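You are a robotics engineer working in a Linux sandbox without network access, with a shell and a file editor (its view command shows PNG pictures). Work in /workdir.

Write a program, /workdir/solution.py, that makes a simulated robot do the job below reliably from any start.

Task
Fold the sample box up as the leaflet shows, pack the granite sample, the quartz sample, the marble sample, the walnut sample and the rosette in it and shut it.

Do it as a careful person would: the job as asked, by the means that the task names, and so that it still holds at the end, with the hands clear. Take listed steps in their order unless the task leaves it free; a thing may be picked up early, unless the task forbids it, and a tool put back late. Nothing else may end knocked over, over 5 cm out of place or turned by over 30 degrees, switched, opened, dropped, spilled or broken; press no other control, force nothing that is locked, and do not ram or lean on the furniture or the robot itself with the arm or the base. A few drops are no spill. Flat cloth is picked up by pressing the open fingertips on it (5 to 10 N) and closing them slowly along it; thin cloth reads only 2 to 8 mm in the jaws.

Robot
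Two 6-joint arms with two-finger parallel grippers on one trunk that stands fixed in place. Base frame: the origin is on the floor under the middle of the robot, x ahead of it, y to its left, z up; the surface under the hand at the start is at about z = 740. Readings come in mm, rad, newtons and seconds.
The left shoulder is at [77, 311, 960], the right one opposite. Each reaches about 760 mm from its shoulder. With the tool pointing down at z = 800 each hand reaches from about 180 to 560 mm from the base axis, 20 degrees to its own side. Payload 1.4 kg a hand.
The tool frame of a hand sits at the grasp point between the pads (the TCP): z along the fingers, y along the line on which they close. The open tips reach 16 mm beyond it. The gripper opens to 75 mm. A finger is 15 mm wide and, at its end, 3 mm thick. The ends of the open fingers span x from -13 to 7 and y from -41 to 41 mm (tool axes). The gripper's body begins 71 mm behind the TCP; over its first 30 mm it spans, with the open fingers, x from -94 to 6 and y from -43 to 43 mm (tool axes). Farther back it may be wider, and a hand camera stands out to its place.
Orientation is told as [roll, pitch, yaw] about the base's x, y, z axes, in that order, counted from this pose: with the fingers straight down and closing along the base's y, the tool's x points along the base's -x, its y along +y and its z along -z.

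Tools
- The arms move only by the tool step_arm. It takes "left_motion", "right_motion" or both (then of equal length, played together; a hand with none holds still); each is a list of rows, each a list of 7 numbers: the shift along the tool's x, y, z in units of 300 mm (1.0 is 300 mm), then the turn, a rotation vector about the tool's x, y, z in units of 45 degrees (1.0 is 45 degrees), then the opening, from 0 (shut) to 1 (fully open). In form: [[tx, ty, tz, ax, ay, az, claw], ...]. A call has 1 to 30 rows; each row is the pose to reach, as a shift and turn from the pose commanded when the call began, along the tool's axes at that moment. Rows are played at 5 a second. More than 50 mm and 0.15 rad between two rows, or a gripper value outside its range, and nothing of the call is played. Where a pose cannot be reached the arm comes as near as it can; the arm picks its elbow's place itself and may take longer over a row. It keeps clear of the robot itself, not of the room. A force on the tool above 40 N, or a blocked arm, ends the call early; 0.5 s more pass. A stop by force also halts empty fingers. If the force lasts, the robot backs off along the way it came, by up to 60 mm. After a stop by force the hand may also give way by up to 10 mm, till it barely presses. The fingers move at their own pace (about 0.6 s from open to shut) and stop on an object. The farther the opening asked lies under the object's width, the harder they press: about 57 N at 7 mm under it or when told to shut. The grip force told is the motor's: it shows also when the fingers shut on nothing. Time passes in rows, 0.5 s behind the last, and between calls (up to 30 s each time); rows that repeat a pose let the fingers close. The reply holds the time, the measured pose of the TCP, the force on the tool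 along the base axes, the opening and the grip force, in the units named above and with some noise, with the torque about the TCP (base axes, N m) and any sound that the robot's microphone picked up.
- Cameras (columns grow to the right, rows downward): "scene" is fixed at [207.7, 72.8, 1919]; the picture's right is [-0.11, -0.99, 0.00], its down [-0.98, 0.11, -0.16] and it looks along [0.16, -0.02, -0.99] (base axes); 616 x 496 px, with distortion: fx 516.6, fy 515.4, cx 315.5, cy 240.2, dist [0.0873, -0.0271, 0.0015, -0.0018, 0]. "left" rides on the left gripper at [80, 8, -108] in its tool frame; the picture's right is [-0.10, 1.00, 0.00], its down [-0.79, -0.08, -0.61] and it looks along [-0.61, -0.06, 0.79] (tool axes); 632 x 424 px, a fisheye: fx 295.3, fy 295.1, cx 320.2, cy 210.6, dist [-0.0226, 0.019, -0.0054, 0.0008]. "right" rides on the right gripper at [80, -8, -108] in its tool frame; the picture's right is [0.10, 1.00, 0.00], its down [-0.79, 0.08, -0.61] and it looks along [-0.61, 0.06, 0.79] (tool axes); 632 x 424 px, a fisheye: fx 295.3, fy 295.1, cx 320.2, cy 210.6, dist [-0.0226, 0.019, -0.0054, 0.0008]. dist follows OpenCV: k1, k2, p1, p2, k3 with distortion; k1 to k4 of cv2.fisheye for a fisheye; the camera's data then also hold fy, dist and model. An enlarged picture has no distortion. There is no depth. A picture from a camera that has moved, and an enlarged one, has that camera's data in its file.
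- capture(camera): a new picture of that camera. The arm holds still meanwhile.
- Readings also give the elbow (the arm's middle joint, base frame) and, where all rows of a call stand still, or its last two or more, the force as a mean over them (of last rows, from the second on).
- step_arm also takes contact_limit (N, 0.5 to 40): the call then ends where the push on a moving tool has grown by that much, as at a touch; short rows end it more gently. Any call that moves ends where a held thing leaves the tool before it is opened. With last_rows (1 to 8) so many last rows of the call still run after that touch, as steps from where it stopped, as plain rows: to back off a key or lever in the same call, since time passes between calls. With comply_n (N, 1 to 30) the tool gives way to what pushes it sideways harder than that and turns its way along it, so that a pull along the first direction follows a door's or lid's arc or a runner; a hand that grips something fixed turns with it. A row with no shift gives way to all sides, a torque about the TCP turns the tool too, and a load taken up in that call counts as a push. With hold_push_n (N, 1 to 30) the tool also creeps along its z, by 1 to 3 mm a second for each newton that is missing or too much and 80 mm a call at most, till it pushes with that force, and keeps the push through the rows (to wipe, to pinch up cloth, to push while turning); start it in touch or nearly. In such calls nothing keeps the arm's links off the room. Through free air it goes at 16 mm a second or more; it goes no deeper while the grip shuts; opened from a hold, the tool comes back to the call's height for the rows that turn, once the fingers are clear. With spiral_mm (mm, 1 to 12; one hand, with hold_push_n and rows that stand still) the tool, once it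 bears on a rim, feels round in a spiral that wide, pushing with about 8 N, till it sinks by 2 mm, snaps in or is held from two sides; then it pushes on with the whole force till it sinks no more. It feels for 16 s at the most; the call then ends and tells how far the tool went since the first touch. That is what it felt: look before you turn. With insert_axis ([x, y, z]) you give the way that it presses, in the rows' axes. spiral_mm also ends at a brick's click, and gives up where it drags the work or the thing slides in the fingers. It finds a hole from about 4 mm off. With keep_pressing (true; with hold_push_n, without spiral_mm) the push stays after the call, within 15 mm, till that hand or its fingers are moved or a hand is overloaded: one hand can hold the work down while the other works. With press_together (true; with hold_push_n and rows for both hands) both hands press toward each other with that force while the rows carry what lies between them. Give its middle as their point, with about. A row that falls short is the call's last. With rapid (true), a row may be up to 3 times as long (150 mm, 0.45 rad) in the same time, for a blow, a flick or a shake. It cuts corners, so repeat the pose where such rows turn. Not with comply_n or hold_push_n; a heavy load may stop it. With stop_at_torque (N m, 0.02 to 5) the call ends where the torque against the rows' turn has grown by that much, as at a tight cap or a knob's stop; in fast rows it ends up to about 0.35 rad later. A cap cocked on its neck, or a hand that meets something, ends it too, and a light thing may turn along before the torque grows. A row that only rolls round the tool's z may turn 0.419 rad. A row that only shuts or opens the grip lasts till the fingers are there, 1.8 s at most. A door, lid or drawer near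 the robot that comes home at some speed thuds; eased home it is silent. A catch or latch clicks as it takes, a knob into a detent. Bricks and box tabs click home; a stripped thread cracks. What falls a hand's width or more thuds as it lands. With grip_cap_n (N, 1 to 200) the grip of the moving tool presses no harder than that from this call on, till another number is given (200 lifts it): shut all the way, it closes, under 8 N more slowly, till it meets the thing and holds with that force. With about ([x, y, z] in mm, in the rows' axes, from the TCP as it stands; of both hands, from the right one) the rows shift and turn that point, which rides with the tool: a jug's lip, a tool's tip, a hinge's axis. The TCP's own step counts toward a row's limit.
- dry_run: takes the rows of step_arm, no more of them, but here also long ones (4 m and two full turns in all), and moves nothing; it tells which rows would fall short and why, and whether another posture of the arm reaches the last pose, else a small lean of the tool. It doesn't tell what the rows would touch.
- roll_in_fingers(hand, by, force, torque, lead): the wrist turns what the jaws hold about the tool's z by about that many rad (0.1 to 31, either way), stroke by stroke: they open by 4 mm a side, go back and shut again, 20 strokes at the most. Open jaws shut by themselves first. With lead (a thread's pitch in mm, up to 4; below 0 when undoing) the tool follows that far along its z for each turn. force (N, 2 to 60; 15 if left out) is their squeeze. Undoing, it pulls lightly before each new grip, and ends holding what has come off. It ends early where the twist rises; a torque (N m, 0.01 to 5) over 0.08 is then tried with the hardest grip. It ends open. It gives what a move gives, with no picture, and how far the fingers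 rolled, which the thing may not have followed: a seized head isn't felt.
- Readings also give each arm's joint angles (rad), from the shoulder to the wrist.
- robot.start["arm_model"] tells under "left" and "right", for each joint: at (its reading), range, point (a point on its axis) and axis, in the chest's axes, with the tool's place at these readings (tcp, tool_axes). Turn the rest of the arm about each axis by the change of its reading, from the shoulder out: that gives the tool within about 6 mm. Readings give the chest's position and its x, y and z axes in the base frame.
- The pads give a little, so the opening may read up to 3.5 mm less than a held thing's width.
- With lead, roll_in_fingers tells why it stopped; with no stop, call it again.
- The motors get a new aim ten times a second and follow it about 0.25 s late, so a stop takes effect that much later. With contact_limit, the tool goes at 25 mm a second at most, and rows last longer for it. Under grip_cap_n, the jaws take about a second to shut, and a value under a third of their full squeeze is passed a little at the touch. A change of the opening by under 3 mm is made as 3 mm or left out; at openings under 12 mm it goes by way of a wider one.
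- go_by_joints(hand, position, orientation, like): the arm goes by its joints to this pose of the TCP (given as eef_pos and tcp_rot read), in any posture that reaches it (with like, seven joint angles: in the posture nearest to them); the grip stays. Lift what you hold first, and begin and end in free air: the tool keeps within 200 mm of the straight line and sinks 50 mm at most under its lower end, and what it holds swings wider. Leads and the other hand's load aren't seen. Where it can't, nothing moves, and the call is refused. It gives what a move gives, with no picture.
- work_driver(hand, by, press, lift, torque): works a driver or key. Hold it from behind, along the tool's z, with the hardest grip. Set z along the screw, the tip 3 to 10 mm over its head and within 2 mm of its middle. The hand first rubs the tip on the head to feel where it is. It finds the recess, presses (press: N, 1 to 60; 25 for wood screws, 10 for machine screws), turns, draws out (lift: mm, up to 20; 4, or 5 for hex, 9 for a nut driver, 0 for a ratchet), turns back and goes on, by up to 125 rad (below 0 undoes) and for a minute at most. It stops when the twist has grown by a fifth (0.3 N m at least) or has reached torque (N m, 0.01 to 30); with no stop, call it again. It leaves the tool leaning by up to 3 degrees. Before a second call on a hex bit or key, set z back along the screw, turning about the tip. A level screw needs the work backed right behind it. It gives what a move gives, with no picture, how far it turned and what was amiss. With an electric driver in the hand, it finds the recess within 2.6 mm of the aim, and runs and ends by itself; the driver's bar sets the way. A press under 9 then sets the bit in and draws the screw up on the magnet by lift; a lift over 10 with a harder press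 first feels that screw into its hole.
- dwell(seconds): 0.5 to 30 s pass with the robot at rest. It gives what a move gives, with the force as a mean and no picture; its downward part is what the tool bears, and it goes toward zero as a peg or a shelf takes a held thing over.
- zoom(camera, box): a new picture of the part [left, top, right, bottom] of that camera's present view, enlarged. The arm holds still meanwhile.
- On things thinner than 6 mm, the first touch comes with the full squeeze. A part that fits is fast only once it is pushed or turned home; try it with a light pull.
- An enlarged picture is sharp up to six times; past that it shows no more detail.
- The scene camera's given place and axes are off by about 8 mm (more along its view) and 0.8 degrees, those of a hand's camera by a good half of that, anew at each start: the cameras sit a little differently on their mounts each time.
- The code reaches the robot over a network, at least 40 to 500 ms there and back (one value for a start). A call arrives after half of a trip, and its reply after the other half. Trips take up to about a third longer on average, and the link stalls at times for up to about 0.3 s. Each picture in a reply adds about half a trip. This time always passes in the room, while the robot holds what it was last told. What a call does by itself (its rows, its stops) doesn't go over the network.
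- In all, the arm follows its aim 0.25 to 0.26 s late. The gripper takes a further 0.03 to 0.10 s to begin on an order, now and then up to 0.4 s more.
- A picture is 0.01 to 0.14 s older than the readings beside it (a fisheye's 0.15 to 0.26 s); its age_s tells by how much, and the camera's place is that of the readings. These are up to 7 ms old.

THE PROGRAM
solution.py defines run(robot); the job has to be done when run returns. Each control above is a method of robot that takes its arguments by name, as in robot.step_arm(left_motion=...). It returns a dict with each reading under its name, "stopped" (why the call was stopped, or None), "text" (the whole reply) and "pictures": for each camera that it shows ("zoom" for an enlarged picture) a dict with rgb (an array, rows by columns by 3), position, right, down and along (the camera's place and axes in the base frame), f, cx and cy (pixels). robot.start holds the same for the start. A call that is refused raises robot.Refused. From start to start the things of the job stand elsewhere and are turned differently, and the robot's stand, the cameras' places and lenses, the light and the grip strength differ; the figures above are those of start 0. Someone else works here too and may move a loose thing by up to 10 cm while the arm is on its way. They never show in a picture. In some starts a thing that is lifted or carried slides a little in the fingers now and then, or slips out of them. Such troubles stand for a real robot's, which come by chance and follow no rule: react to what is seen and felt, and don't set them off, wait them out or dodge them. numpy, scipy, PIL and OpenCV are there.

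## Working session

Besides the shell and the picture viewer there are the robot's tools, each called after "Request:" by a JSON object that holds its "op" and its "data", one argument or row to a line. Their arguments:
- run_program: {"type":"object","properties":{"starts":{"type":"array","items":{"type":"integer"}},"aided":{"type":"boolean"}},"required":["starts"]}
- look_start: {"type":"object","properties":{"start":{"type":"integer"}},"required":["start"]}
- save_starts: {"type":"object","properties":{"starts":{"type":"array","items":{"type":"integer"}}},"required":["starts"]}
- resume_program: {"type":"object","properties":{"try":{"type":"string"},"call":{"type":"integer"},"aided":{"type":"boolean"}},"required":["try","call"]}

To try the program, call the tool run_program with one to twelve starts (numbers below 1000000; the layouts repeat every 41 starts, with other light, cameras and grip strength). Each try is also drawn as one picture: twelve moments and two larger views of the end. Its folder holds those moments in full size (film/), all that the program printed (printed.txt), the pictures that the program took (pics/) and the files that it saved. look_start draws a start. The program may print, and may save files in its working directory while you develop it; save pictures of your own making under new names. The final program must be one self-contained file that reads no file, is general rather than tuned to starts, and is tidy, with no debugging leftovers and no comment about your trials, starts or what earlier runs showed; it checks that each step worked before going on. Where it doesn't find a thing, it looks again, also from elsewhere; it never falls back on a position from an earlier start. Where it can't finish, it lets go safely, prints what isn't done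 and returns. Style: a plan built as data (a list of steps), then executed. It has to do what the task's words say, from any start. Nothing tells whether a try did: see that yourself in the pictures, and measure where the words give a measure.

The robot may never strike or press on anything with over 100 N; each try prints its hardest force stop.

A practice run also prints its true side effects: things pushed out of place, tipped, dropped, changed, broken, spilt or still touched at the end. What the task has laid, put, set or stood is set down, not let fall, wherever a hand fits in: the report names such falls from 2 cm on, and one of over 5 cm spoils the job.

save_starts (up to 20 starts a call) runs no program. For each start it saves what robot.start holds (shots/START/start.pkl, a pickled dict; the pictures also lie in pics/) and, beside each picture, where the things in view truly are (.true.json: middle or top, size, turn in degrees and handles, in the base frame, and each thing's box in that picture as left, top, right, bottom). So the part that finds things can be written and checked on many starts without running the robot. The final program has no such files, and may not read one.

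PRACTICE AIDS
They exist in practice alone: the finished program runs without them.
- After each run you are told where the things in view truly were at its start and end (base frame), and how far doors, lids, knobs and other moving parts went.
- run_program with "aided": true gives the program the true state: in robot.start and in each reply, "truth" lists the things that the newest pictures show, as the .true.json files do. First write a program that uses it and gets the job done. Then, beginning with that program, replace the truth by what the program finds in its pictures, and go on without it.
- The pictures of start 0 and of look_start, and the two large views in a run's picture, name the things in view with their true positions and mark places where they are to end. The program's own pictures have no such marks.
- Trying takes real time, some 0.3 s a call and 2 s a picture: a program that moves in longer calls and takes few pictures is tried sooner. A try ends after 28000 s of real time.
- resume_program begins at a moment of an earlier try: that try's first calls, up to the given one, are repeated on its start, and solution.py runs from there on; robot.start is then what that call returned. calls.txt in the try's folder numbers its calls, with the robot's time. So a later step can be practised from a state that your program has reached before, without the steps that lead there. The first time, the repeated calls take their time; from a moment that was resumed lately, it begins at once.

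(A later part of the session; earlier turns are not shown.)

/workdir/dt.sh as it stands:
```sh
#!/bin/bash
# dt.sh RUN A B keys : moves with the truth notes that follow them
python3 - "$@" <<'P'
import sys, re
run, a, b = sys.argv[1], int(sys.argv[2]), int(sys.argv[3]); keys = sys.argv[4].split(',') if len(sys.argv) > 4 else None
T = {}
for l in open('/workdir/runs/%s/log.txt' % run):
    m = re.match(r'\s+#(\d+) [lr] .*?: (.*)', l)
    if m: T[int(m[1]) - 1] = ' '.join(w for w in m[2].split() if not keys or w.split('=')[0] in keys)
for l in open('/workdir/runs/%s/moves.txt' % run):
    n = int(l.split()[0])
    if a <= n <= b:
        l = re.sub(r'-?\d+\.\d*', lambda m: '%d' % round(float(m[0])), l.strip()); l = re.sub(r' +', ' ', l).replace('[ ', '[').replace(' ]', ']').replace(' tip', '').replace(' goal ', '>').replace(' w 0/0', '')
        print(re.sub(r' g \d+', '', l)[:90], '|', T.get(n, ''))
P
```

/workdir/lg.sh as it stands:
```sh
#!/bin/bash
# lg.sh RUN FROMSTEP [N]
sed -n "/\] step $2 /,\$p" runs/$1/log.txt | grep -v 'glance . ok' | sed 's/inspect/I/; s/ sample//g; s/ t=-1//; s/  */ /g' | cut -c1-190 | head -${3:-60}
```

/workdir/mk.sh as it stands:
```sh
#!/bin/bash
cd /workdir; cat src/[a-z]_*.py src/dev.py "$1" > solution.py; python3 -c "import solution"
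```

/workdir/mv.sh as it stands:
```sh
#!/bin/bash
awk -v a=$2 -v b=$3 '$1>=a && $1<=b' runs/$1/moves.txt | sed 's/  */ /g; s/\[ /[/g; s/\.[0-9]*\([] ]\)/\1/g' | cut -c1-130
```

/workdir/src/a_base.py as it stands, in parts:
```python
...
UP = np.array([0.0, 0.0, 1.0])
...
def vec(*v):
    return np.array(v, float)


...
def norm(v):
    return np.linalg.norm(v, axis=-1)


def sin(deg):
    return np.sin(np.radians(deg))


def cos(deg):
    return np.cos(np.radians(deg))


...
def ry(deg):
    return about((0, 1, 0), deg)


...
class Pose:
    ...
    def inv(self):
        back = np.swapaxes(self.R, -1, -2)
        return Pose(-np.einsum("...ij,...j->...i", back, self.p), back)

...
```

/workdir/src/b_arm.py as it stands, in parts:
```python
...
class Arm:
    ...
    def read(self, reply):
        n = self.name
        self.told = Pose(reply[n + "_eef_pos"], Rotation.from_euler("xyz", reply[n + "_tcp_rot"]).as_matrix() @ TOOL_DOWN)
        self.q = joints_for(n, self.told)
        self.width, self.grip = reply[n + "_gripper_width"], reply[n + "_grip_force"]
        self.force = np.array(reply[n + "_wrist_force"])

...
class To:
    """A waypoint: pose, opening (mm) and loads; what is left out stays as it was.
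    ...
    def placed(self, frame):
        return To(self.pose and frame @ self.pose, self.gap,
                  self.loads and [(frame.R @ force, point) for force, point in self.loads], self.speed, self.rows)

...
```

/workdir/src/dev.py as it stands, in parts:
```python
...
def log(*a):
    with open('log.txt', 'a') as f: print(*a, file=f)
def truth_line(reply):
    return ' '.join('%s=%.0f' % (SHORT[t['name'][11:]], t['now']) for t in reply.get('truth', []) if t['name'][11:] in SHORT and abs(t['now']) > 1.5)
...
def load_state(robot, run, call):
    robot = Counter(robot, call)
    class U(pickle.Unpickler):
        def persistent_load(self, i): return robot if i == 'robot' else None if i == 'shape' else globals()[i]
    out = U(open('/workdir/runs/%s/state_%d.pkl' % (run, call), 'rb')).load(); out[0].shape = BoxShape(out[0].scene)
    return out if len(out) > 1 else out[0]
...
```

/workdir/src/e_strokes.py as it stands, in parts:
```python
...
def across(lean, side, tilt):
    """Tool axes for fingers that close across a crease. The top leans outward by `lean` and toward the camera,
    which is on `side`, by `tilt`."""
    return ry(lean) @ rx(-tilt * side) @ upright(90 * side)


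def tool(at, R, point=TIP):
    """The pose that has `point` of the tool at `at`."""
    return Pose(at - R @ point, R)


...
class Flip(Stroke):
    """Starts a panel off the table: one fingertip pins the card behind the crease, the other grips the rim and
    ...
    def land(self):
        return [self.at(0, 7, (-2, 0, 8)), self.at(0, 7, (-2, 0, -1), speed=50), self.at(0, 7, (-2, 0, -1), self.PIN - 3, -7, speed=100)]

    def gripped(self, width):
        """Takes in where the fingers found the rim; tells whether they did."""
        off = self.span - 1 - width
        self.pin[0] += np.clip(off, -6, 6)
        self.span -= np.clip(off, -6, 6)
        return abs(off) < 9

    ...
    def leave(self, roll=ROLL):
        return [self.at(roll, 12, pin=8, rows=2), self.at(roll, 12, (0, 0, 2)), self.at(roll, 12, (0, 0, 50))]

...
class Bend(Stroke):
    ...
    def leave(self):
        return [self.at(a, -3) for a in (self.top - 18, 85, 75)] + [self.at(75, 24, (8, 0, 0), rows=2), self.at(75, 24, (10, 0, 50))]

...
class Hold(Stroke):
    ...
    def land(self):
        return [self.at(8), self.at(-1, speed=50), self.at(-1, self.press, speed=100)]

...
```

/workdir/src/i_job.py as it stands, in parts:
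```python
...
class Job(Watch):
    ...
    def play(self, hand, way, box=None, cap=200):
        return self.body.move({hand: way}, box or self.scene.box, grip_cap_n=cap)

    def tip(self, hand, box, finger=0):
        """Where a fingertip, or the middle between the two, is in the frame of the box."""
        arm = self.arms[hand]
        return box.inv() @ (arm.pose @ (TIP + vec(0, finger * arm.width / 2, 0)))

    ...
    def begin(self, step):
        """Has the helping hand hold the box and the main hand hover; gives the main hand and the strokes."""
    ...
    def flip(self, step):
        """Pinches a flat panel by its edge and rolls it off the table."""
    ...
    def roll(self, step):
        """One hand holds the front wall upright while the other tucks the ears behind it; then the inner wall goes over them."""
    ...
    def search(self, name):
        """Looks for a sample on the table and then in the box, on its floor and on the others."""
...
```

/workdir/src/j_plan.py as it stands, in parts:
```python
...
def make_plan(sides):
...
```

```bash
cd /workdir && ./lg.sh 102_start45 1 42 | grep -v '^\[' | sed 's/top=124,widt=..,//; s/box \[[^]]*\]//' | head -24; echo == 47; ./lg.sh 102_start47 24 52 | cut -c1-150
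```

```text
 begin r Bend(side=-1,tilt=0,rest=18,stri=0,lean=15,dept=15)
 #96 I x1  err 1,1/-0.2 RS=19(20)
 begin r Flip(side=-1,tilt=0,span=50)
 #106 I x1  err 3,3/-0.4 RS=25(25)
 begin r Bend(side=-1,tilt=0,rest=25,stri=0,lean=15,dept=21)
 #115 I x1  err 1,-0/-0.2 RS=25(26)
 begin r Bend(side=-1,tilt=15,rest=25,stri=0,lean=15,dept=20)
 #124 I x1  err 0,0/0.3 RS=69(71)
 carry r Pinch 78 [ 433. -215. -147.] -> [ 373. -355. -132.]
 #131 I x1  err 4,1/-0.1
 begin r Flip(side=1,tilt=0,span=52)
 #141 I x1  err 6,1/-0.3 LS=9
 begin r Flip(side=1,tilt=0,span=52)
 #151 I x1  err 6,2/-0.1 LS=18
 begin r Bend(side=1,tilt=0,rest=18,stri=0,lean=15,dept=15)
 #160 I x1  err 2,-0/0.4 LS=22(21)
 begin r Bend(side=1,tilt=0,rest=22,stri=0,lean=15,dept=19)
 #169 I x1  err 5,1/-0.6 LS=18(21)
 begin r Bend(side=1,tilt=0,rest=18,stri=0,lean=15,dept=15)
 #178 I x1  err 7,2/0.1 LS=73(71)
 carry r Pinch 78 [ 355. -379. -128.] -> [ 355. -239. -173.]
 #185 I x1  err 2,3/-0.4
 begin r Flip(side=1,tilt=0,span=50)
 #195 I x1  err 2,6/-0.3 IW=8 RS=61(70!)
== 47
[525 cpu=318] step 24 pack the granite
 carry r Pinch 89 [ 409. -160. -153.] -> [ 319. -90. -108.]
 #533 I x1 box [ 326. -94. -109.] err -2,-2/0.3
 #536 spot gra [1.5 4.8] err [-1. 5.6] [696.0, 92.0, 750.0]
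 #539 spot gra [-1.4 -6.3] err [-3.8 2.2] [583.0, 186.0, 750.0]
 slide granite () True
[539 cpu=326] step 24 pack the granite (try 2)
 #541 spot gra [ 1. -0.6] err [-2.8 1.5] [583.0, 186.0, 750.0]
 held gra w 49.6 [-3. -0. 0.4] [-0. -2. 0.]
 #552 spot gra [-0.5 3.6] err [0.2 0. ] [372.0, -42.0, 753.0]
[552 cpu=327] step 25 pack the quartz
 carry r Pinch 89 [ 326. -98. -109.] -> [ 386. -63. -169.]
 #560 I x1 box [ 383. -65. -168.] err 2,-1/0.6 FLAP=101(70!)
 #562 spot qua [-2.3 -3. ] err [-2.3 0.3] [636.0, -21.0, 750.0]
 #565 spot qua [ 6.7 -3.3] err [-0.7 -1. ] [567.0, -34.0, 750.0]
 slide quartz () True
[565 cpu=335] step 25 pack the quartz (try 2)
 #568 spot qua [0.1 3.3] err [-0.7 2.3] [567.0, -34.0, 750.0]
 #571 spot qua [-19.9 -9.3] err [-21. -2.8] [507.0, 6.0, 750.0]
 slide quartz () True
[571 cpu=336] step 25 pack the quartz (try 3)
 #573 spot qua [15.8 3.2] err [-5.2 0.4] [507.0, 6.0, 750.0]
 #581 glance l FAILED moved 0,0/0.0 err -152,19/-90.4
 #599 LOST LS=89 LFE=90 IW=98 FW=90 WT=81 LBE=84 BW=36 RS=89 RBE=84
 FAULT Trouble('the box is not to be made out') 
 let go
 #619 I x2 box [ 361. -46. -177.] err 1,0/0.4
[619 cpu=380] step 25 pack the quartz (try 4)
 #633 hunt mar [336. 76. 9.] qua [509. -8. -10.] ros [518. 106. 27.] wal [403. 150. 4.]
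[633 cpu=394] step 25 pack the quartz (try 5)
 slide quartz () False
 carry r Pinch 89 [ 361. -46. -177.] -> [ 331. -116. 3.]
 #642 I x1 box [ 332. -124. 3.] err -1,3/-0.6 FLAP=122(70!)
 #645 spot qua [11.5 -5.5] err [0.7 1.8] [515.0, -1.0, 750.0]
 #648 spot qua [34.5 10.1] err [-0.5 8.8] [511.0, -3.0, 750.0]
 slide quartz () True
[648 cpu=402] step 25 pack the quartz (try 6)
 #650 spot qua [-0.1 -7.1] err [-0.6 1.7] [511.0, -3.0, 750.0]
 #653 spot qua [ 2.5 -7.1] err [-2.9 -0.1] [491.0, 23.0, 750.0]
 slide quartz () True
[653 cpu=403] step 25 pack the quartz (try 7)
 #655 spot qua [ 1.4 -0.9] err [-1.5 -1. ] [491.0, 23.0, 750.0]
 held qua w 49.6 [ 0.1 -0.1 0.2] [ 0. -0.7 0. ]
 #668 spot qua [1.1 1.3] err [0.6 1. ] [386.0, -81.0, 753.0]
[668 cpu=404] step 26 pack the marble
 slide marble () False
 carry r Pinch 89 [ 332. -128. 3.] -> [ 392. -128. -57.]
 #676 I x1 box [ 388. -130. -56.] err -1,-0/0.4 FLAP=121(70!)
 #679 spot mar [ 0.2 -1.9] err [-0.5 -1.5] [328.0, 83.0, 750.0]
 held mar w 49.6 [-3.2 -0. 0.1] [-0.1 -0.8 0.1]
 #692 spot mar [-1.9 1.1] err [-0.4 -2. ] [413.0, -100.0, 753.0]
[692 cpu=415] step 27 pack the walnut
```

```bash
cd /workdir && for s in 45 64; do echo "== $s"; a=$(grep '\] step 29 ' runs/102_start$s/log.txt | head -1 | sed 's/^\[\([0-9]*\).*/\1/'); sed -n '/\] step 29 /,$p' runs/102_start$s/log.txt | grep -E 'begin|inspect|<' | cut -c1-140; ./dt.sh 102_start$s $a 9999 BW,LID,FLAP | cut -c1-100 | uniq -f1 | head -24; done; grep -h 'stopped in\|leant' runs/102_start*/log.txt | sed 's/.*rows: //; s/stopped in row [0-9]* //' | cut -c1-80 | sort | uniq -c
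```

```text
== 45
  begin r Swing(end=1,lean=45,turn=0,came=-90,leve=92,star=142) Guide(alon=-30)
  #744 inspect x2 box [ 393.   -5. -133.] err 0,-0/0.2 BW=39(42) LID=42(38) FLAP=74(70)
  begin r Swing(end=1,lean=45,turn=0,came=-90,leve=92,star=99) Guide(alon=-30)
  #781 inspect x3 box [ 399.   -4. -135.] err -0,1/0.1 BW=86 LID=94(92) FLAP=99(88!)
691 l [-29 -76 63]>[-30 -75 64] F [0 -1 0] | 
692 l [-30 -75 63]>[-30 -74 64] F [0 -1 0] | 
693 l [-30 -78 53]>[-30 -74 56] F [-1 3 8] | 
696 r [75 35 136]>[68 35 132] F [-1 4 0] | LID=33 FLAP=69
698 r [76 17 122]>[68 19 120] F [1 1 1] | LID=46 FLAP=69
700 l [-28 -107 64]>[-30 -108 64] F [1 4 -2] | LID=46 FLAP=69
702 r [76 6 108]>[68 8 108] F [2 -2 0] | FLAP=69 LID=56
704 r [76 0 98]>[68 0 95] F [-1 2 2] | FLAP=69 LID=63
710 r [74 -6 82]>[68 -9 69] F [4 3 16] | FLAP=91 LID=73
712 l [-28 -110 64]>[-30 -108 64] F [0 -2 -2] | FLAP=91 LID=73
714 r [84 0 104]>[68 8 108] F [0 1 -1] | FLAP=70 LID=62
716 r [82 -7 94]>[68 0 95] F [0 -1 1] | FLAP=70 LID=68
719 r [80 -11 82]>[68 -9 69] F [9 4 21] | FLAP=92 LID=73
721 l [-30 -108 63]>[-30 -108 64] F [1 3 0] | FLAP=92 LID=73
723 r [83 0 103]>[68 8 108] F [0 -1 -1] | LID=44
725 r [81 -4 94]>[68 0 95] F [0 2 2] | LID=49
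730 r [82 -12 71]>[68 -9 69] F [7 -1 10] | 
732 l [-32 -113 117]>[-30 -112 115] F [2 -1 -2] | FLAP=70
734 r [83 -16 52]>[68 -10 56] F [3 0 -4] | BW=50
736 r [133 87 180]>[128 83 176] F [-2 0 -1] | FLAP=70 LID=38
748 l [-30 -76 64]>[-30 -75 64] F [-1 -2 1] | 
749 l [-30 -80 52]>[-30 -75 56] F [-1 1 11] | 
752 r [80 36 130]>[68 45 131] F [2 1 -4] | LID=56 FLAP=70
754 r [80 14 120]>[68 20 120] F [1 1 1] | FLAP=70 LID=60
== 64
  begin r Swing(end=1,lean=45,turn=0,came=-90,leve=92,star=141) Guide(alon=-30)
  #781 inspect x3 box [ 381.  -34. -128.] err -1,0/-0.5 BW=89 LID=91(94) FLAP=72(85!)
  begin r Swing(end=1,lean=45,turn=0,came=-90,leve=92,star=-0) Guide(alon=-30)
  #826 inspect x3 box [ 388.  -25. -129.] err -4,-2/-0.7 BW=86(88) LID=94(95) FLAP=90(85!)
744 l [-30 -77 64]>[-30 -75 64] F [2 -1 0] | 
745 l [-30 -76 63]>[-30 -74 64] F [0 -2 0] | 
746 l [-31 -84 48]>[-30 -74 56] F [2 -3 8] | 
751 r [70 32 131]>[68 35 132] F [-2 5 1] | LID=37 FLAP=70
753 r [71 15 116]>[68 19 120] F [0 1 1] | LID=50 FLAP=70
755 l [-29 -109 65]>[-30 -108 64] F [0 3 -1] | LID=50 FLAP=70
757 r [71 6 105]>[68 8 108] F [-1 2 2] | FLAP=70 LID=59
759 r [71 -1 91]>[68 0 95] F [0 1 2] | FLAP=70 LID=68
762 r [80 -14 56]>[68 -9 69] F [0 2 2] | FLAP=91 LID=89
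764 l [-30 -110 116]>[-30 -112 115] F [0 0 -4] | LID=90 FLAP=90
766 r [71 -11 53]>[68 -10 56] F [5 -2 4] | LID=94 FLAP=86
768 r [128 82 176]>[128 83 176] F [-4 5 -1] | FLAP=85 LID=94
785 l [-30 -76 64]>[-30 -75 64] F [0 -2 1] | 
786 l [-31 -84 48]>[-30 -75 56] F [0 -2 8] | 
789 r [76 -10 52]>[68 -9 55] F [2 1 5] | FLAP=85 LID=94
791 r [76 42 102]>[68 52 108] F [0 0 -1] | FLAP=85 LID=95
793 r [74 44 104]>[68 52 108] F [-1 0 -2] | FLAP=85 LID=95
795 r [72 46 105]>[68 52 108] F [0 -1 0] | FLAP=85 LID=95
797 r [71 48 107]>[68 52 108] F [-1 1 -1] | FLAP=85 LID=95
799 l [-32 -108 64]>[-30 -108 64] F [0 3 -1] | FLAP=85 LID=95 BW=88
801 r [72 31 97]>[68 34 100] F [-1 0 1] | FLAP=85 LID=95 BW=88
803 r [72 17 88]>[68 20 91] F [-1 2 0] | FLAP=85 LID=95 BW=88
809 r [92 -15 52]>[68 -1 68] F [1 1 4] | FLAP=85 LID=95
811 l [-30 -113 116]>[-30 -112 115] F [0 -1 -3] | LID=95 FLAP=85
      6 (left hand): the held thing left the tool;  | >
      8 (right hand): the arm was blocked (hand on  | >
      1 (right hand): the force on the tool passed  | >
      1 (right hand): the held thing left the tool | >
```

```bash
cd /workdir && ./mv.sh 102_start47 574 604; ./mv.sh 102_start45 86 124; cd tmp; cat ov.py | head -20; python3 ov.py 102_start47 573 581 584 587
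```

```text
574 l tip [-132 -30 35] goal [-132 -30 32] F [1 -1 -0] w 75.1/75 g 0 
575 l tip [-133 -29 7] goal [-132 -30 6] F [3 -2 0] w 56.0/56 g 1 
576 l tip [-133 -29 6] goal [-132 -30 6] F [0 -0 0] w 53.6/0 g 33 
577 l tip [-114 -53 33] goal [-132 -30 74] F [0 -0 -3] w 52.8/0 g 33 
604 l tip [-131 -22 25] goal [-132 -30 6] F [8 -8 1] w 52.5/0 g 34 
91 r tip [67 5 21] goal [76 0 31] F [1 -0 0] w 0.0/0 g 39 
93 r tip [107 2 92] goal [104 0 89] F [0 -1 -2] w 27.1/27 g 0 
99 r tip [127 4 -1 ] goal [121 0 0] F [-1 0 18] w 56.8/57 g 1 
100 r tip [125 5 -1 ] goal [121 0 0] F [-1 1 17] w 46.5/0 g 14 
101 r tip [122 4 5] goal [120 0 9] F [0 1 18] w 45.8/0 g 15 
102 r tip [117 3 11] goal [117 0 16] F [2 -1 21] w 44.6/0 g 15 
103 r tip [125 5 73] goal [122 0 69] F [0 0 -0] w 59.6/60 g 0 
110 r tip [71 6 16] goal [79 0 26] F [2 -0 0] w 0.0/0 g 40 
112 r tip [102 5 86] goal [102 0 83] F [-0 -1 -1] w 26.9/27 g 0 
119 r tip [75 6 30] goal [78 5 28 ] F [1 -0 5] w 2.5/0 g 17 
121 r tip [104 9 89] goal [103 5 85] F [0 0 -1] w 27.1/27 g 0 
# ov.py RUN n1 n2 ... : looks with the believed box drawn in (state as saved with the next look or the look itself)
exec(open('/workdir/tmp/rl.py').read())
L = Looks(sys.argv[1]); ims = []
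for n in map(int, sys.argv[2:]):
    n = min(L.calls, key=lambda c: abs(c - n)); d = L.load(n); sc = d['scene']
    im = overlay(d['sight'], BoxShape(sc), box_state(sc)); cv2.putText(im, str(n), (5, 20), 0, 0.7, (0, 255, 255), 2); ims.append(im)
    print(n, d['hand'], brief(box_state(sc)))
ims += [0 * ims[0]] * (len(ims) % 2)
cv2.imwrite('/workdir/tmp/a.png', np.vstack([np.hstack(ims[i:i + 2]) for i in range(0, len(ims), 2)]))
573 left FW=90 WT=79 IW=100 BW=37 FLAP=101 RS=89 RFE=90 RBE=84 RW=91 LS=89 LFE=90 LBE=85 LW=92
581 left FW=90 WT=79 IW=100 BW=37 FLAP=101 RS=89 RFE=90 RBE=84 RW=91 LS=89 LFE=90 LBE=85 LW=92
584 right FW=90 WT=79 IW=100 BW=37 FLAP=101 RS=89 RFE=90 RBE=84 RW=91 LS=89 LFE=90 LBE=85 LW=92
587 right FW=90 WT=79 IW=100 BW=37 FLAP=101 RS=89 RFE=90 RBE=84 RW=91 LS=89 LFE=90 LBE=85 LW=92
```

View /workdir/tmp/a.png

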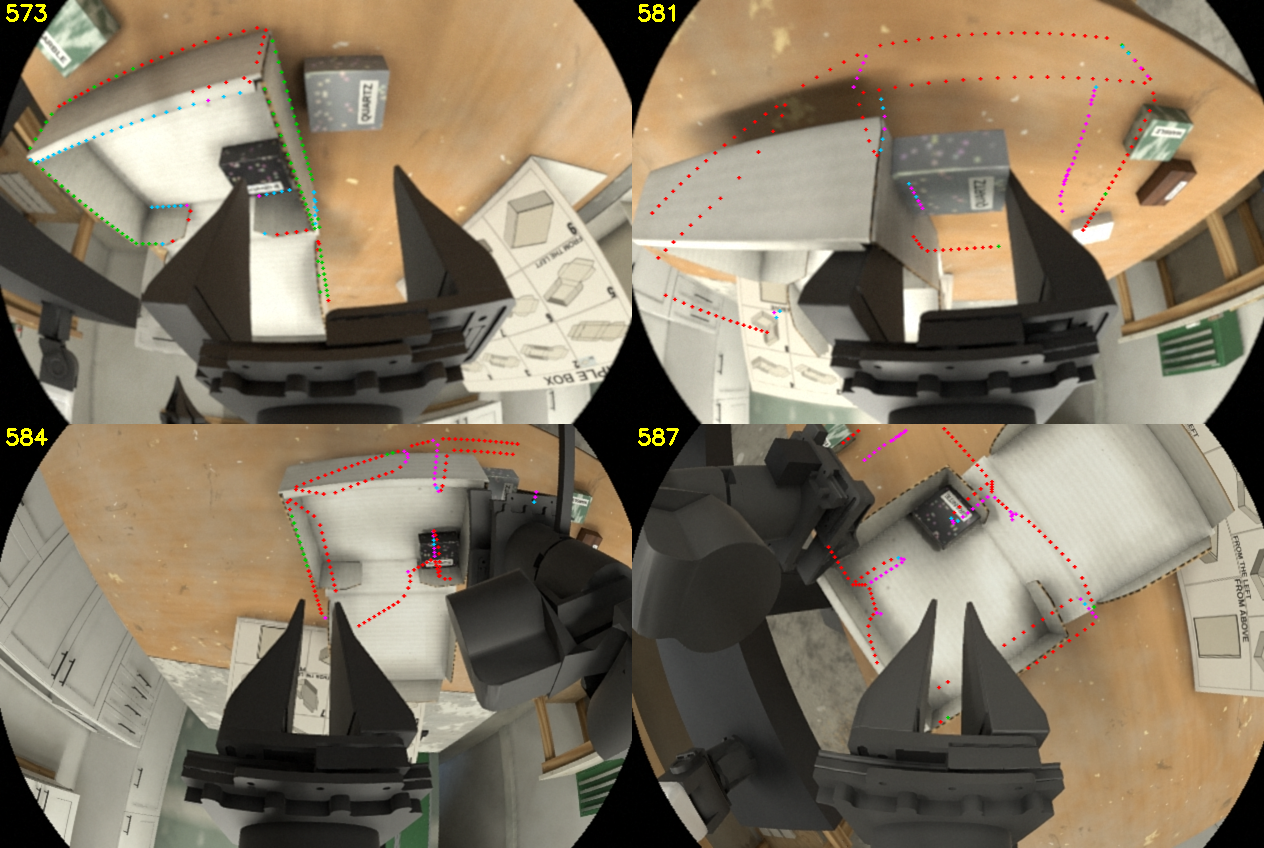

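```bash
cd /workdir && cat > tmp/st.py <<'P'
import re, glob, sys, numpy as np
rows = []
for f in sorted(sum((glob.glob('/workdir/runs/%s_start*/log.txt' % r) for r in sys.argv[1:]), [])):
    A, title, cur = {}, '', None
    for l in open(f):
        m = re.match(r'\[\d+ .*\] step (\d+) (.*)', l)
        if m: title = m[2]
        m = re.match(r'  begin (.) (Bend|Flip)\((.*?)\)', l)
        if m: cur = (m[1], m[2], dict(kv.split('=') for kv in m[3].split(',')))
        m = re.match(r'  #\d+ inspect x\d box \[(.*?)\] err (\S+) (.*)', l)
        if m and cur:
            key = 'IW' if 'inner' in title else 'FLAP' if 'flap' in title else ('R' if 'right' in title else 'L') + ('W' if 'wing' in title else 'S')
            a = float(re.search(r'\b%s=(-?\d+)' % key, m[3])[1]); b = A.get(key, 0); A[key] = a
            ok = a > 55 if cur[1] == 'Bend' else a - b > 3.5
            x, y, yaw = map(float, m[1].split()); P = {'RS': (120, 0), 'LS': (-120, 0), 'IW': (0, -165), 'FLAP': (0, 305), 'RW': (112, 225), 'LW': (-112, 225)}[key]
            c, s = np.cos(np.radians(yaw)), np.sin(np.radians(yaw)); p = np.array([x + c * P[0] - s * P[1], y + s * P[0] + c * P[1]])
            d = p - (60, 300 if cur[0] == 'l' else -300)
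            rows.append((cur[1], ok, f.split('/')[-2], key, cur[0], b, a, cur[2], np.hypot(*d), np.degrees(np.arctan2(d[1], d[0])), m[2])); cur = None
for kind in ('Flip', 'Bend'):
    R = [r for r in rows if r[0] == kind]; print(kind, sum(r[1] for r in R), len(R))
    for lo, hi in ((0, 300), (300, 350), (350, 400), (400, 450), (450, 700)): print('  reach', lo, '%d/%d' % (sum(r[1] for r in R if lo <= r[8] < hi), sum(lo <= r[8] < hi for r in R)), end='')
    print()
    for r in R:
        if not r[1]: print('  ', r[2], r[3], r[4], '%.0f->%.0f' % r[5:7], *['%s=%s' % (k, r[7][k]) for k in ('side', 'tilt', 'lean') if k in r[7]], 'reach %.0f az %.0f' % r[8:10], r[10])
P
python3 tmp/st.py 101 102; grep -h ' held ' runs/10[12]_*/log.txt | awk '{print $2, $4}' | sort | uniq -c | awk '{printf "%s %s x%s; ", $2, $3, $1}'; ls runs/102_start45/pics | grep zoom | head -20 | tr '\n' ' '
```

```text
Flip 186 212
  reach 0 38/39  reach 300 36/39  reach 350 34/43  reach 400 47/59  reach 450 31/32
   101_start44 LS r 0->2 side=-1 tilt=0 reach 440 az 28 1,-3/0.6
   101_start44 LS r 2->3 side=-1 tilt=0 reach 440 az 28 0,-0/0.1
   101_start44 LS r 3->3 side=-1 tilt=0 reach 443 az 27 -0,-1/-0.2
   101_start44 LS r 3->3 side=-1 tilt=0 reach 443 az 28 2,-4/0.3
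   101_start59 LS r 0->2 side=1 tilt=0 reach 433 az 23 1,2/0.4
   101_start59 LS r 2->0 side=1 tilt=0 reach 430 az 23 4,-1/0.7
   101_start60 LS r 0->2 side=1 tilt=0 reach 409 az -13 1,-0/0.0
   101_start60 IW r 10->11 side=1 tilt=0 reach 325 az 27 -0,-2/0.5
   101_start60 IW r 16->18 side=1 tilt=0 reach 326 az 28 3,-1/0.4
   101_start60 FLAP r 21->23 side=-1 tilt=0 reach 435 az -35 1,-2/0.1
   101_start61 LS r 0->2 side=-1 tilt=0 reach 382 az 27 1,1/0.2
   101_start61 LS r 2->5 side=-1 tilt=0 reach 388 az 27 1,-0/-0.5
   101_start61 RS r 7->7 side=-1 tilt=0 reach 237 az -6 2,1/0.3
   101_start79 LS r 0->0 side=1 tilt=0 reach 430 az 12 4,1/-0.4
   101_start79 IW r 10->13 side=1 tilt=0 reach 403 az 37 3,-0/-0.3
   102_start46 LS r 0->0 side=1 tilt=0 reach 389 az 4 5,2/0.4
   102_start46 LS r 0->3 side=1 tilt=0 reach 390 az 4 4,1/0.8
   102_start46 LS r 3->3 side=1 tilt=0 reach 390 az 4 5,1/0.8
   102_start46 LS r 3->2 side=1 tilt=0 reach 392 az 5 5,-1/0.7
   102_start46 LS r 2->0 side=1 tilt=0 reach 396 az 5 4,2/0.5
   102_start46 LS r 0->0 side=1 tilt=0 reach 394 az 5 4,1/0.7
   102_start47 LS r 0->0 side=-1 tilt=0 reach 479 az 7 3,-0/0.6
   102_start47 IW r 14->17 side=1 tilt=0 reach 352 az 43 3,-1/-0.3
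   102_start47 LW r 0->3 side=1 tilt=0 reach 411 az -11 0,-0/-0.3
   102_start48 LW r 12->8 side=1 tilt=0 reach 401 az -0 0,-2/-0.4
   102_start50 IW r 10->12 side=1 tilt=0 reach 326 az 44 3,2/0.4
Bend 85 99
  reach 0 20/25  reach 300 17/18  reach 350 15/20  reach 400 20/23  reach 450 13/13
   101_start43 RS r 17->53 side=1 tilt=0 lean=15 reach 354 az 18 -0,2/-0.5
   101_start59 RS r 17->53 side=1 tilt=0 lean=15 reach 415 az 38 -1,3/-0.0
   101_start60 FLAP r 19->21 side=-1 tilt=0 lean=8 reach 433 az -36 3,-1/0.0
   101_start61 RS r 21->48 side=-1 tilt=0 lean=15 reach 243 az -4 3,2/0.1
   101_start61 RW r 20->50 side=-1 tilt=0 lean=15 reach 264 az -12 1,0/-0.7
   101_start79 RS r 17->55 side=1 tilt=0 lean=15 reach 383 az 31 -1,2/-0.5
   102_start45 RS r 18->19 side=-1 tilt=0 lean=15 reach 261 az 2 1,1/-0.2
   102_start45 RS r 25->25 side=-1 tilt=0 lean=15 reach 273 az 4 1,-0/-0.2
   102_start45 LS r 18->22 side=1 tilt=0 lean=15 reach 385 az 5 2,-0/0.4
   102_start45 LS r 22->18 side=1 tilt=0 lean=15 reach 373 az 3 5,1/-0.6
   102_start45 IW r 16->16 side=1 tilt=0 lean=15 reach 338 az 38 0,2/-0.2
   102_start50 RW r 21->48 side=1 tilt=0 lean=15 reach 287 az -0 -1,-3/0.3
   102_start50 FLAP r 17->49 side=-1 tilt=0 lean=15 reach 417 az -5 3,-0/0.8
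   102_start84 RS r 17->51 side=1 tilt=0 lean=15 reach 355 az 18 2,1/0.2
gra 49.2 x1; gra 49.5 x1; gra 49.6 x3; gra 49.7 x3; gra 49.8 x1; gra 49.9 x1; mar 49.5 x1; mar 49.6 x3; mar 49.7 x5; mar 49.8 x1; qua 49.5 x1; qua 49.6 x3; qua 49.7 x5; qua 49.8 x1; ros 54.8 x1; ros 54.9 x1; ros 55.0 x1; ros 55.1 x3; ros 55.2 x2; ros 55.3 x1; ros 55.4 x1; step_arm 12 x2; step_arm 30 x1; step_arm 4 x4; step_arm 6 x2; wal 44.0 x1; wal 44.1 x2; wal 44.2 x3; wal 44.3 x2; wal 44.4 x2; 761_zoom.json 761_zoom.png 763_zoom.json 763_zoom.png 765_zoom.json 765_zoom.png 767_zoom.json 767_zoom.png 769_zoom.json 769_zoom.png 775_zoom.json 775_zoom.png 777_zoom.json 777_zoom.png 779_zoom.json 779_zoom.png 781_zoom.json 781_zoom.png 784_zoom.json 784_zoom.png 
```

```bash
cd /workdir && python3 - <<'P'
import cv2, numpy as np
ims = [cv2.resize(cv2.imread('runs/102_start45/pics/%d_zoom.png' % n), (480, 322)) for n in (765, 769, 775, 777, 781, 784)]
cv2.imwrite('tmp/a.png', np.vstack([np.hstack(ims[:3]), np.hstack(ims[3:])]))
P
cat > exp/e58.py <<'E'
def run(robot):
    k = int(open('/workdir/tmp/k').read()); open('/workdir/tmp/k', 'w').write(str(k + 1))
    job = load_state(robot, '102_start46', 110); plan = make_plan(['right', 'left']); step = plan[2]; job.coming = plan[3:]
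    lean, outer, squeeze, pin, up = [(3, -7, 17, 21, 6), (6, -11, 17, 21, 6), (3, -7, 24, 27, 6), (3, -7, 17, 21, 0)][k]
    def at(self, roll, wider=0.0, shift=(0, 0, 0), pin=0.0, lift=0.0, **how):
        gap = self.span + wider
        inner, outer = vec(6 * np.sign(self.tilt), -self.side * (gap / 2 + 3), 16), vec(0, self.side * gap / 2, 16)
        pose = tool(self.pin + shift, across(lean - roll, self.side, self.tilt), inner)
        lift = lift * (ry(-roll) @ UP)
        return To(pose, gap if wider else None, [(-pin * UP - lift, inner), (lift, outer)], **how).placed(self.frame)
    Flip.at = at
    hand, (flip,) = job.begin(step); a = job.arms[hand]
    def show(t):
        r = robot.zoom(camera=hand, box=[320 - 130, 150, 320 + 130, 324]); F = job.scene.box.inv() @ a.pose
        print(t, 'tips', job.tip(hand, job.scene.box, 1), job.tip(hand, job.scene.box, -1), 'w %.1f g %.0f' % (a.width, a.grip), truth_line(r))
    job.play(hand, flip.land()[:2] + [flip.at(0, 7, (-2, 0, -1), pin, outer, speed=100)]); show('land')
    job.play(hand, [To(gap=0)], cap=squeeze); show('grip'); flip.gripped(a.width)
    for r in (6, 12, 18, 26, 34):
        job.play(hand, [flip.at(r, pin=pin + 3, lift=up * min(r / 24, 1))], cap=squeeze + r % 4 / 2); show(r)
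E
echo 0 > tmp/k; ./mk.sh exp/e58.py
```

```text
(no output)
```

View /workdir/tmp/a.png

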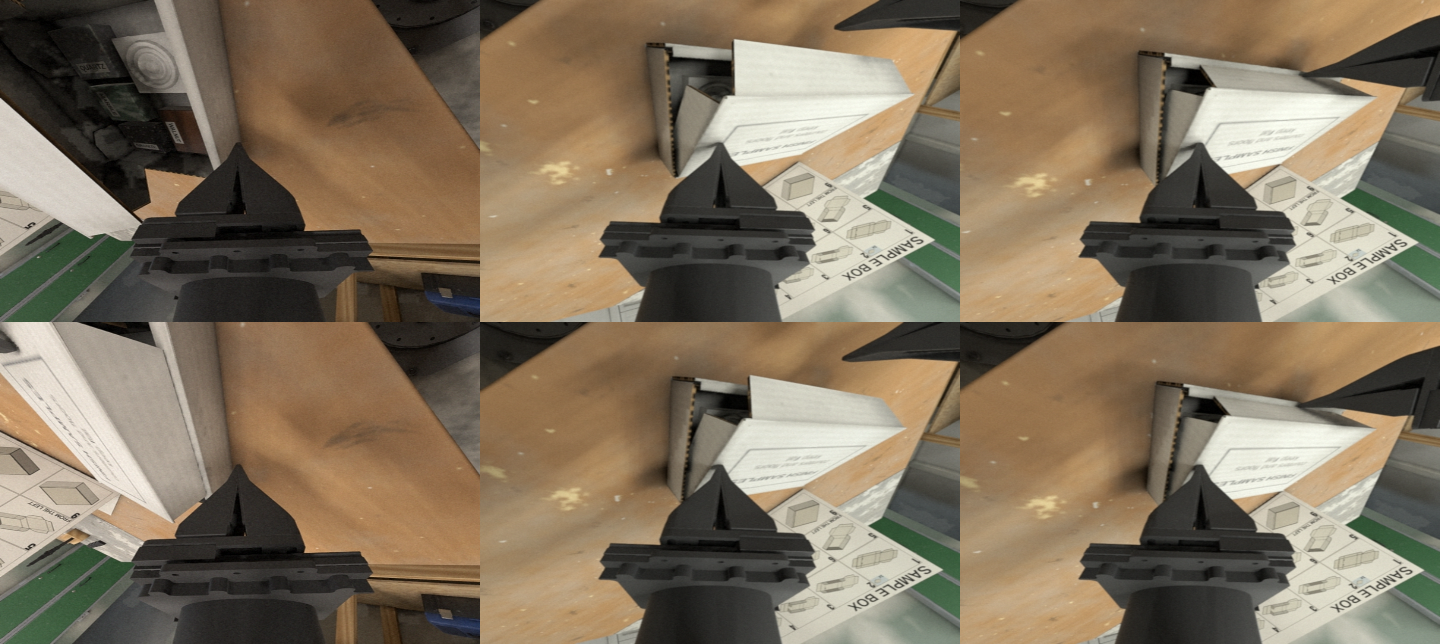

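Request:
{"op": "resume_program", "data": {
  "try": "102_start46",
  "call": 110,
  "aided": true
}}

```text
start 46: the program ran to its end; ended at 242 s after 16 calls; force stops 0; side effects: sample box is still touched; picture: runs/103_start46/film.png
truly, at the start (base frame, mm): sample box middle [390.0, -84.0, 741.0], turned -159.0 degrees; granite sample middle [388.0, 289.0, 750.0], turned -128.0 degrees; sample box inside top [390.0, -85.0, 743.0], turned -159.0 degrees; quartz sample middle [313.0, 206.0, 750.0], turned 4.0 degrees; marble sample middle [395.0, 395.0, 750.0], turned 118.0 degrees; walnut sample middle [420.0, 172.0, 749.0], turned 88.0 degrees; rosette middle [540.0, 123.0, 750.0], turned 7.0 degrees; sample box right front ear middle [238.0, -26.0, 741.0], turned to -0.0 degrees (shut 90.0, open 0.0); sample box right side middle [275.0, -126.0, 741.0], turned to 0.0 degrees (shut 90.0, open 0.0); sample box front wall middle [352.0, 17.0, 741.0], turned to -0.0 degrees (shut 90.0, open 0.0); sample box wall top middle [342.0, 44.0, 741.0], turned to -0.0 degrees (shut 90.0, open 0.0); sample box inner wall middle [332.0, 70.0, 741.0], turned to -0.0 degrees (shut 90.0, open 0.0); sample box right back ear middle [313.0, -226.0, 741.0], turned to 0.0 degrees (shut 90.0, open 0.0); sample box back wall middle [427.0, -184.0, 741.0], turned to -0.0 degrees (shut 90.0, open 0.0); sample box left front ear middle [466.0, 60.0, 741.0], turned to -0.0 degrees (shut 90.0, open 0.0); sample box left side middle [504.0, -41.0, 741.0], turned to 0.0 degrees (shut 90.0, open 0.0)
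truly, at the end (base frame, mm): sample box middle [375.0, -356.0, 741.0], turned -131.0 degrees; granite sample middle [388.0, 289.0, 750.0], turned -128.0 degrees; sample box inside top [377.0, -357.0, 743.0], turned -131.0 degrees; quartz sample middle [313.0, 206.0, 750.0], turned 4.0 degrees; marble sample middle [395.0, 395.0, 750.0], turned 118.0 degrees; walnut sample middle [420.0, 172.0, 749.0], turned 88.0 degrees; rosette middle [540.0, 123.0, 750.0], turned 7.0 degrees; sample box left side middle [456.0, -264.0, 743.0], turned to 4.1 degrees (shut 90.0, open 0.0); sample box left back ear middle [536.0, -334.0, 744.0], turned to 0.4 degrees (shut 90.0, open 0.0); sample box left front ear middle [375.0, -193.0, 743.0], turned to -0.0 degrees (shut 90.0, open 0.0); sample box back wall middle [456.0, -426.0, 742.0], turned to 0.0 degrees (shut 90.0, open 0.0); sample box front wall middle [295.0, -285.0, 742.0], turned to 0.1 degrees (shut 90.0, open 0.0); sample box wall top middle [273.0, -266.0, 742.0], turned to -0.0 degrees (shut 90.0, open 0.0); sample box inner wall middle [252.0, -247.0, 742.0], turned to 0.0 degrees (shut 90.0, open 0.0); sample box right side middle [306.0, -435.0, 766.0], turned to 69.7 degrees (shut 90.0, open 0.0); sample box left lid wing middle [609.0, -411.0, 742.0], turned to 0.3 degrees (shut 90.0, open 0.0)
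truly, parts that move: sample box right front ear turns from 90 (shut) to 0 (open) degrees: -0 at the start, -0 to -0 on the way, -0 at the end; sample box right side turns from 90 (shut) to 0 (open) degrees: 0 at the start, 0 to 121.4 on the way, 69.7 at the end; sample box front wall turns from 90 (shut) to 0 (open) degrees: -0 at the start, -0 to 0.1 on the way, 0.1 at the end; sample box wall top turns from 90 (shut) to 0 (open) degrees: -0 at the start, -0 to -0 on the way, -0 at the end; sample box inner wall turns from 90 (shut) to 0 (open) degrees: -0 at the start, -0 to -0 on the way, 0 at the end; sample box right back ear turns from 90 (shut) to 0 (open) degrees: 0 at the start, 0 to 0 on the way, 0 at the end; sample box back wall turns from 90 (shut) to 0 (open) degrees: -0 at the start, -0.1 to 0.1 on the way, 0 at the end; sample box left front ear turns from 90 (shut) to 0 (open) degrees: -0 at the start, -0 to -0 on the way, -0 at the end
land tips [-152.4    0.3   -4.4] [-92.9   0.2  -1.2] w 59.5 g 0 LS=3 RS=70
grip tips [-148.2    0.2   -4.2] [-95.7   0.1  -1.2] w 52.6 g 15 LS=3 RS=70
6 tips [-147.8    0.8    2.1] [-95.4   0.7  -0.8] w 52.5 g 15 LS=10 RS=70
12 tips [-145.9    0.9    7.3] [-94.4   0.7  -0.9] w 52.2 g 15 LS=17 RS=70
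18 tips [-129.7    0.4    7.7] [-98.3   0.5  -0.5] w 32.4 g 0 LS=4 RS=70
26 tips [-112.2   -0.1    4.4] [-100.7   -0.    -0.1] w 12.4 g 0 LS=4 RS=70
34 tips [-103.    -0.1    0.2] [-102.4   -0.1   -0.1] w 0.6 g 0 LS=4 RS=70
```

```bash
cd /workdir && cat > exp/e58.py <<'E'
def run(robot):
    k = int(open('/workdir/tmp/k').read()); open('/workdir/tmp/k', 'w').write(str(k + 1))
    job = load_state(robot, '102_start46', 110); plan = make_plan(['right', 'left']); step = plan[2]; job.coming = plan[3:]
    back, squeeze, pin = [(12, 17, 24), (0, 22, 30), (12, 22, 30)][k]
    hand, (flip,) = job.begin(step); a = job.arms[hand]
    flip.pin[0] -= back; flip.span += back; flip.PIN = pin
    def show(t):
        r = robot.zoom(camera=hand, box=[320 - 130, 150, 320 + 130, 324]); F = job.scene.box.inv() @ a.pose
        print(t, 'tips', job.tip(hand, job.scene.box, 1), job.tip(hand, job.scene.box, -1), 'w %.1f g %.0f F %.0f' % (a.width, a.grip, norm(a.force)), truth_line(r))
    job.play(hand, flip.land()); job.play(hand, [To(gap=0)], cap=squeeze); show('grip'); flip.gripped(a.width)
    for i in (1, 2):
        job.play(hand, flip.roll((i - 1) * 17, i * 17), cap=squeeze + i % 2); show(i * 17)
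    job.play(hand, flip.leave()); show('left')
E
echo 0 > tmp/k; ./mk.sh exp/e58.py
```

```text
(no output)
```

Request:
{"op": "resume_program", "data": {
  "try": "102_start46",
  "call": 110,
  "aided": true
}}

```text
start 46: the program ran to its end; ended at 239 s after 11 calls; force stops 0; side effects: none; picture: runs/104_start46/film.png
truly, at the start (base frame, mm): sample box middle [390.0, -84.0, 741.0], turned -159.0 degrees; granite sample middle [388.0, 289.0, 750.0], turned -128.0 degrees; sample box inside top [390.0, -85.0, 743.0], turned -159.0 degrees; quartz sample middle [313.0, 206.0, 750.0], turned 4.0 degrees; marble sample middle [395.0, 395.0, 750.0], turned 118.0 degrees; walnut sample middle [420.0, 172.0, 749.0], turned 88.0 degrees; rosette middle [540.0, 123.0, 750.0], turned 7.0 degrees; sample box right front ear middle [238.0, -26.0, 741.0], turned to -0.0 degrees (shut 90.0, open 0.0); sample box right side middle [275.0, -126.0, 741.0], turned to 0.0 degrees (shut 90.0, open 0.0); sample box front wall middle [352.0, 17.0, 741.0], turned to -0.0 degrees (shut 90.0, open 0.0); sample box wall top middle [342.0, 44.0, 741.0], turned to -0.0 degrees (shut 90.0, open 0.0); sample box inner wall middle [332.0, 70.0, 741.0], turned to -0.0 degrees (shut 90.0, open 0.0); sample box right back ear middle [313.0, -226.0, 741.0], turned to 0.0 degrees (shut 90.0, open 0.0); sample box back wall middle [427.0, -184.0, 741.0], turned to -0.0 degrees (shut 90.0, open 0.0); sample box left front ear middle [466.0, 60.0, 741.0], turned to -0.0 degrees (shut 90.0, open 0.0); sample box left side middle [504.0, -41.0, 741.0], turned to 0.0 degrees (shut 90.0, open 0.0)
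truly, at the end (base frame, mm): sample box middle [372.0, -360.0, 742.0], turned -131.0 degrees; granite sample middle [388.0, 289.0, 750.0], turned -128.0 degrees; sample box inside top [374.0, -361.0, 743.0], turned -131.0 degrees; quartz sample middle [313.0, 206.0, 750.0], turned 4.0 degrees; marble sample middle [395.0, 395.0, 750.0], turned 118.0 degrees; walnut sample middle [420.0, 172.0, 749.0], turned 88.0 degrees; rosette middle [540.0, 123.0, 750.0], turned 7.0 degrees; sample box left side middle [452.0, -267.0, 744.0], turned to 5.6 degrees (shut 90.0, open 0.0); sample box left front ear middle [370.0, -197.0, 744.0], turned to 0.0 degrees (shut 90.0, open 0.0); sample box left back ear middle [533.0, -337.0, 744.0], turned to 0.4 degrees (shut 90.0, open 0.0); sample box front wall middle [291.0, -290.0, 742.0], turned to 0.1 degrees (shut 90.0, open 0.0); sample box back wall middle [454.0, -430.0, 742.0], turned to -0.0 degrees (shut 90.0, open 0.0); sample box wall top middle [269.0, -271.0, 742.0], turned to -0.0 degrees (shut 90.0, open 0.0); sample box inner wall middle [248.0, -253.0, 742.0], turned to 0.0 degrees (shut 90.0, open 0.0); sample box right side middle [304.0, -440.0, 766.0], turned to 69.7 degrees (shut 90.0, open 0.0); sample box left lid wing middle [606.0, -414.0, 742.0], turned to 0.3 degrees (shut 90.0, open 0.0)
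truly, parts that move: sample box right front ear turns from 90 (shut) to 0 (open) degrees: -0 at the start, -0 to -0 on the way, -0 at the end; sample box right side turns from 90 (shut) to 0 (open) degrees: 0 at the start, 0 to 69.8 on the way, 69.7 at the end; sample box front wall turns from 90 (shut) to 0 (open) degrees: -0 at the start, -0 to 0.1 on the way, 0.1 at the end; sample box wall top turns from 90 (shut) to 0 (open) degrees: -0 at the start, -0 to -0 on the way, -0 at the end; sample box inner wall turns from 90 (shut) to 0 (open) degrees: -0 at the start, -0 to -0 on the way, 0 at the end; sample box right back ear turns from 90 (shut) to 0 (open) degrees: 0 at the start, 0 to 0 on the way, 0 at the end; sample box back wall turns from 90 (shut) to 0 (open) degrees: -0 at the start, -0 to -0 on the way, -0 at the end; sample box left front ear turns from 90 (shut) to 0 (open) degrees: -0 at the start, -0 to -0 on the way, 0 at the end
grip tips [-148.7   -1.    -4.5] [-84.2  -0.7  -1.3] w 64.6 g 14 F 21 LS=3 RS=70
17 tips [-143.4    0.1   15. ] [-84.6   0.2  -0.2] w 60.8 g 7 F 17 LS=22 RS=70
34 tips [-115.    -1.    14.8] [-89.   -0.6  -0.1] w 30.0 g 0 F 15 LS=6 RS=70
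left tips [-149.6   -0.5   95.4] [-85.7  -0.3  56.1] w 75.0 g 0 F 4 LS=6 RS=70
```

Request:
{"op": "resume_program", "data": {
  "try": "102_start46",
  "call": 110,
  "aided": true
}}

```text
start 46: the program ran to its end; ended at 241 s after 11 calls; force stops 1, the hardest at 40 N; side effects: none; picture: runs/105_start46/film.png
truly, at the start (base frame, mm): sample box middle [390.0, -84.0, 741.0], turned -159.0 degrees; granite sample middle [388.0, 289.0, 750.0], turned -128.0 degrees; sample box inside top [390.0, -85.0, 743.0], turned -159.0 degrees; quartz sample middle [313.0, 206.0, 750.0], turned 4.0 degrees; marble sample middle [395.0, 395.0, 750.0], turned 118.0 degrees; walnut sample middle [420.0, 172.0, 749.0], turned 88.0 degrees; rosette middle [540.0, 123.0, 750.0], turned 7.0 degrees; sample box right front ear middle [238.0, -26.0, 741.0], turned to -0.0 degrees (shut 90.0, open 0.0); sample box right side middle [275.0, -126.0, 741.0], turned to 0.0 degrees (shut 90.0, open 0.0); sample box front wall middle [352.0, 17.0, 741.0], turned to -0.0 degrees (shut 90.0, open 0.0); sample box wall top middle [342.0, 44.0, 741.0], turned to -0.0 degrees (shut 90.0, open 0.0); sample box inner wall middle [332.0, 70.0, 741.0], turned to -0.0 degrees (shut 90.0, open 0.0); sample box right back ear middle [313.0, -226.0, 741.0], turned to 0.0 degrees (shut 90.0, open 0.0); sample box back wall middle [427.0, -184.0, 741.0], turned to -0.0 degrees (shut 90.0, open 0.0); sample box left front ear middle [466.0, 60.0, 741.0], turned to -0.0 degrees (shut 90.0, open 0.0); sample box left side middle [504.0, -41.0, 741.0], turned to 0.0 degrees (shut 90.0, open 0.0)
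truly, at the end (base frame, mm): sample box middle [377.0, -357.0, 742.0], turned -130.0 degrees; granite sample middle [388.0, 289.0, 750.0], turned -128.0 degrees; sample box inside top [378.0, -358.0, 743.0], turned -130.0 degrees; quartz sample middle [313.0, 206.0, 750.0], turned 4.0 degrees; marble sample middle [395.0, 395.0, 750.0], turned 118.0 degrees; walnut sample middle [420.0, 172.0, 749.0], turned 88.0 degrees; rosette middle [540.0, 123.0, 750.0], turned 7.0 degrees; sample box left side middle [455.0, -263.0, 743.0], turned to 2.5 degrees (shut 90.0, open 0.0); sample box left back ear middle [537.0, -332.0, 743.0], turned to 0.4 degrees (shut 90.0, open 0.0); sample box left front ear middle [373.0, -194.0, 743.0], turned to -0.0 degrees (shut 90.0, open 0.0); sample box back wall middle [459.0, -426.0, 741.0], turned to -0.0 degrees (shut 90.0, open 0.0); sample box front wall middle [295.0, -288.0, 742.0], turned to 0.3 degrees (shut 90.0, open 0.0); sample box wall top middle [273.0, -269.0, 742.0], turned to -0.0 degrees (shut 90.0, open 0.0); sample box inner wall middle [251.0, -251.0, 742.0], turned to 0.0 degrees (shut 90.0, open 0.0); sample box right side middle [309.0, -437.0, 766.0], turned to 69.5 degrees (shut 90.0, open 0.0); sample box left lid wing middle [612.0, -408.0, 742.0], turned to 0.3 degrees (shut 90.0, open 0.0)
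truly, parts that move: sample box right front ear turns from 90 (shut) to 0 (open) degrees: -0 at the start, -0 to -0 on the way, -0 at the end; sample box right side turns from 90 (shut) to 0 (open) degrees: 0 at the start, 0 to 69.8 on the way, 69.5 at the end; sample box front wall turns from 90 (shut) to 0 (open) degrees: -0 at the start, -0 to 0.4 on the way, 0.3 at the end; sample box wall top turns from 90 (shut) to 0 (open) degrees: -0 at the start, -0 to -0 on the way, -0 at the end; sample box inner wall turns from 90 (shut) to 0 (open) degrees: -0 at the start, -0 to -0 on the way, 0 at the end; sample box right back ear turns from 90 (shut) to 0 (open) degrees: 0 at the start, 0 to 0 on the way, 0 at the end; sample box back wall turns from 90 (shut) to 0 (open) degrees: -0 at the start, -0 to 0.1 on the way, -0 at the end; sample box left front ear turns from 90 (shut) to 0 (open) degrees: -0 at the start, -0 to -0 on the way, -0 at the end
grip tips [-148.9   -0.7   -5.2] [-95.8  -0.6  -2.1] w 53.2 g 18 F 27 LS=3 RS=70
17 tips [-145.3   -3.2    4.9] [-95.9  -3.3   1.4] w 49.6 g 0 F 5 LS=4 RS=70
34 tips [-109.2   -1.9   -1.5] [-109.2   -1.9   -1.5] w 0.0 g 0 F 19 LS=2 RS=70
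left tips [-152.     0.9   87.9] [-95.7   1.5  53.4] w 66.0 g 0 F 5 LS=2 RS=70
```

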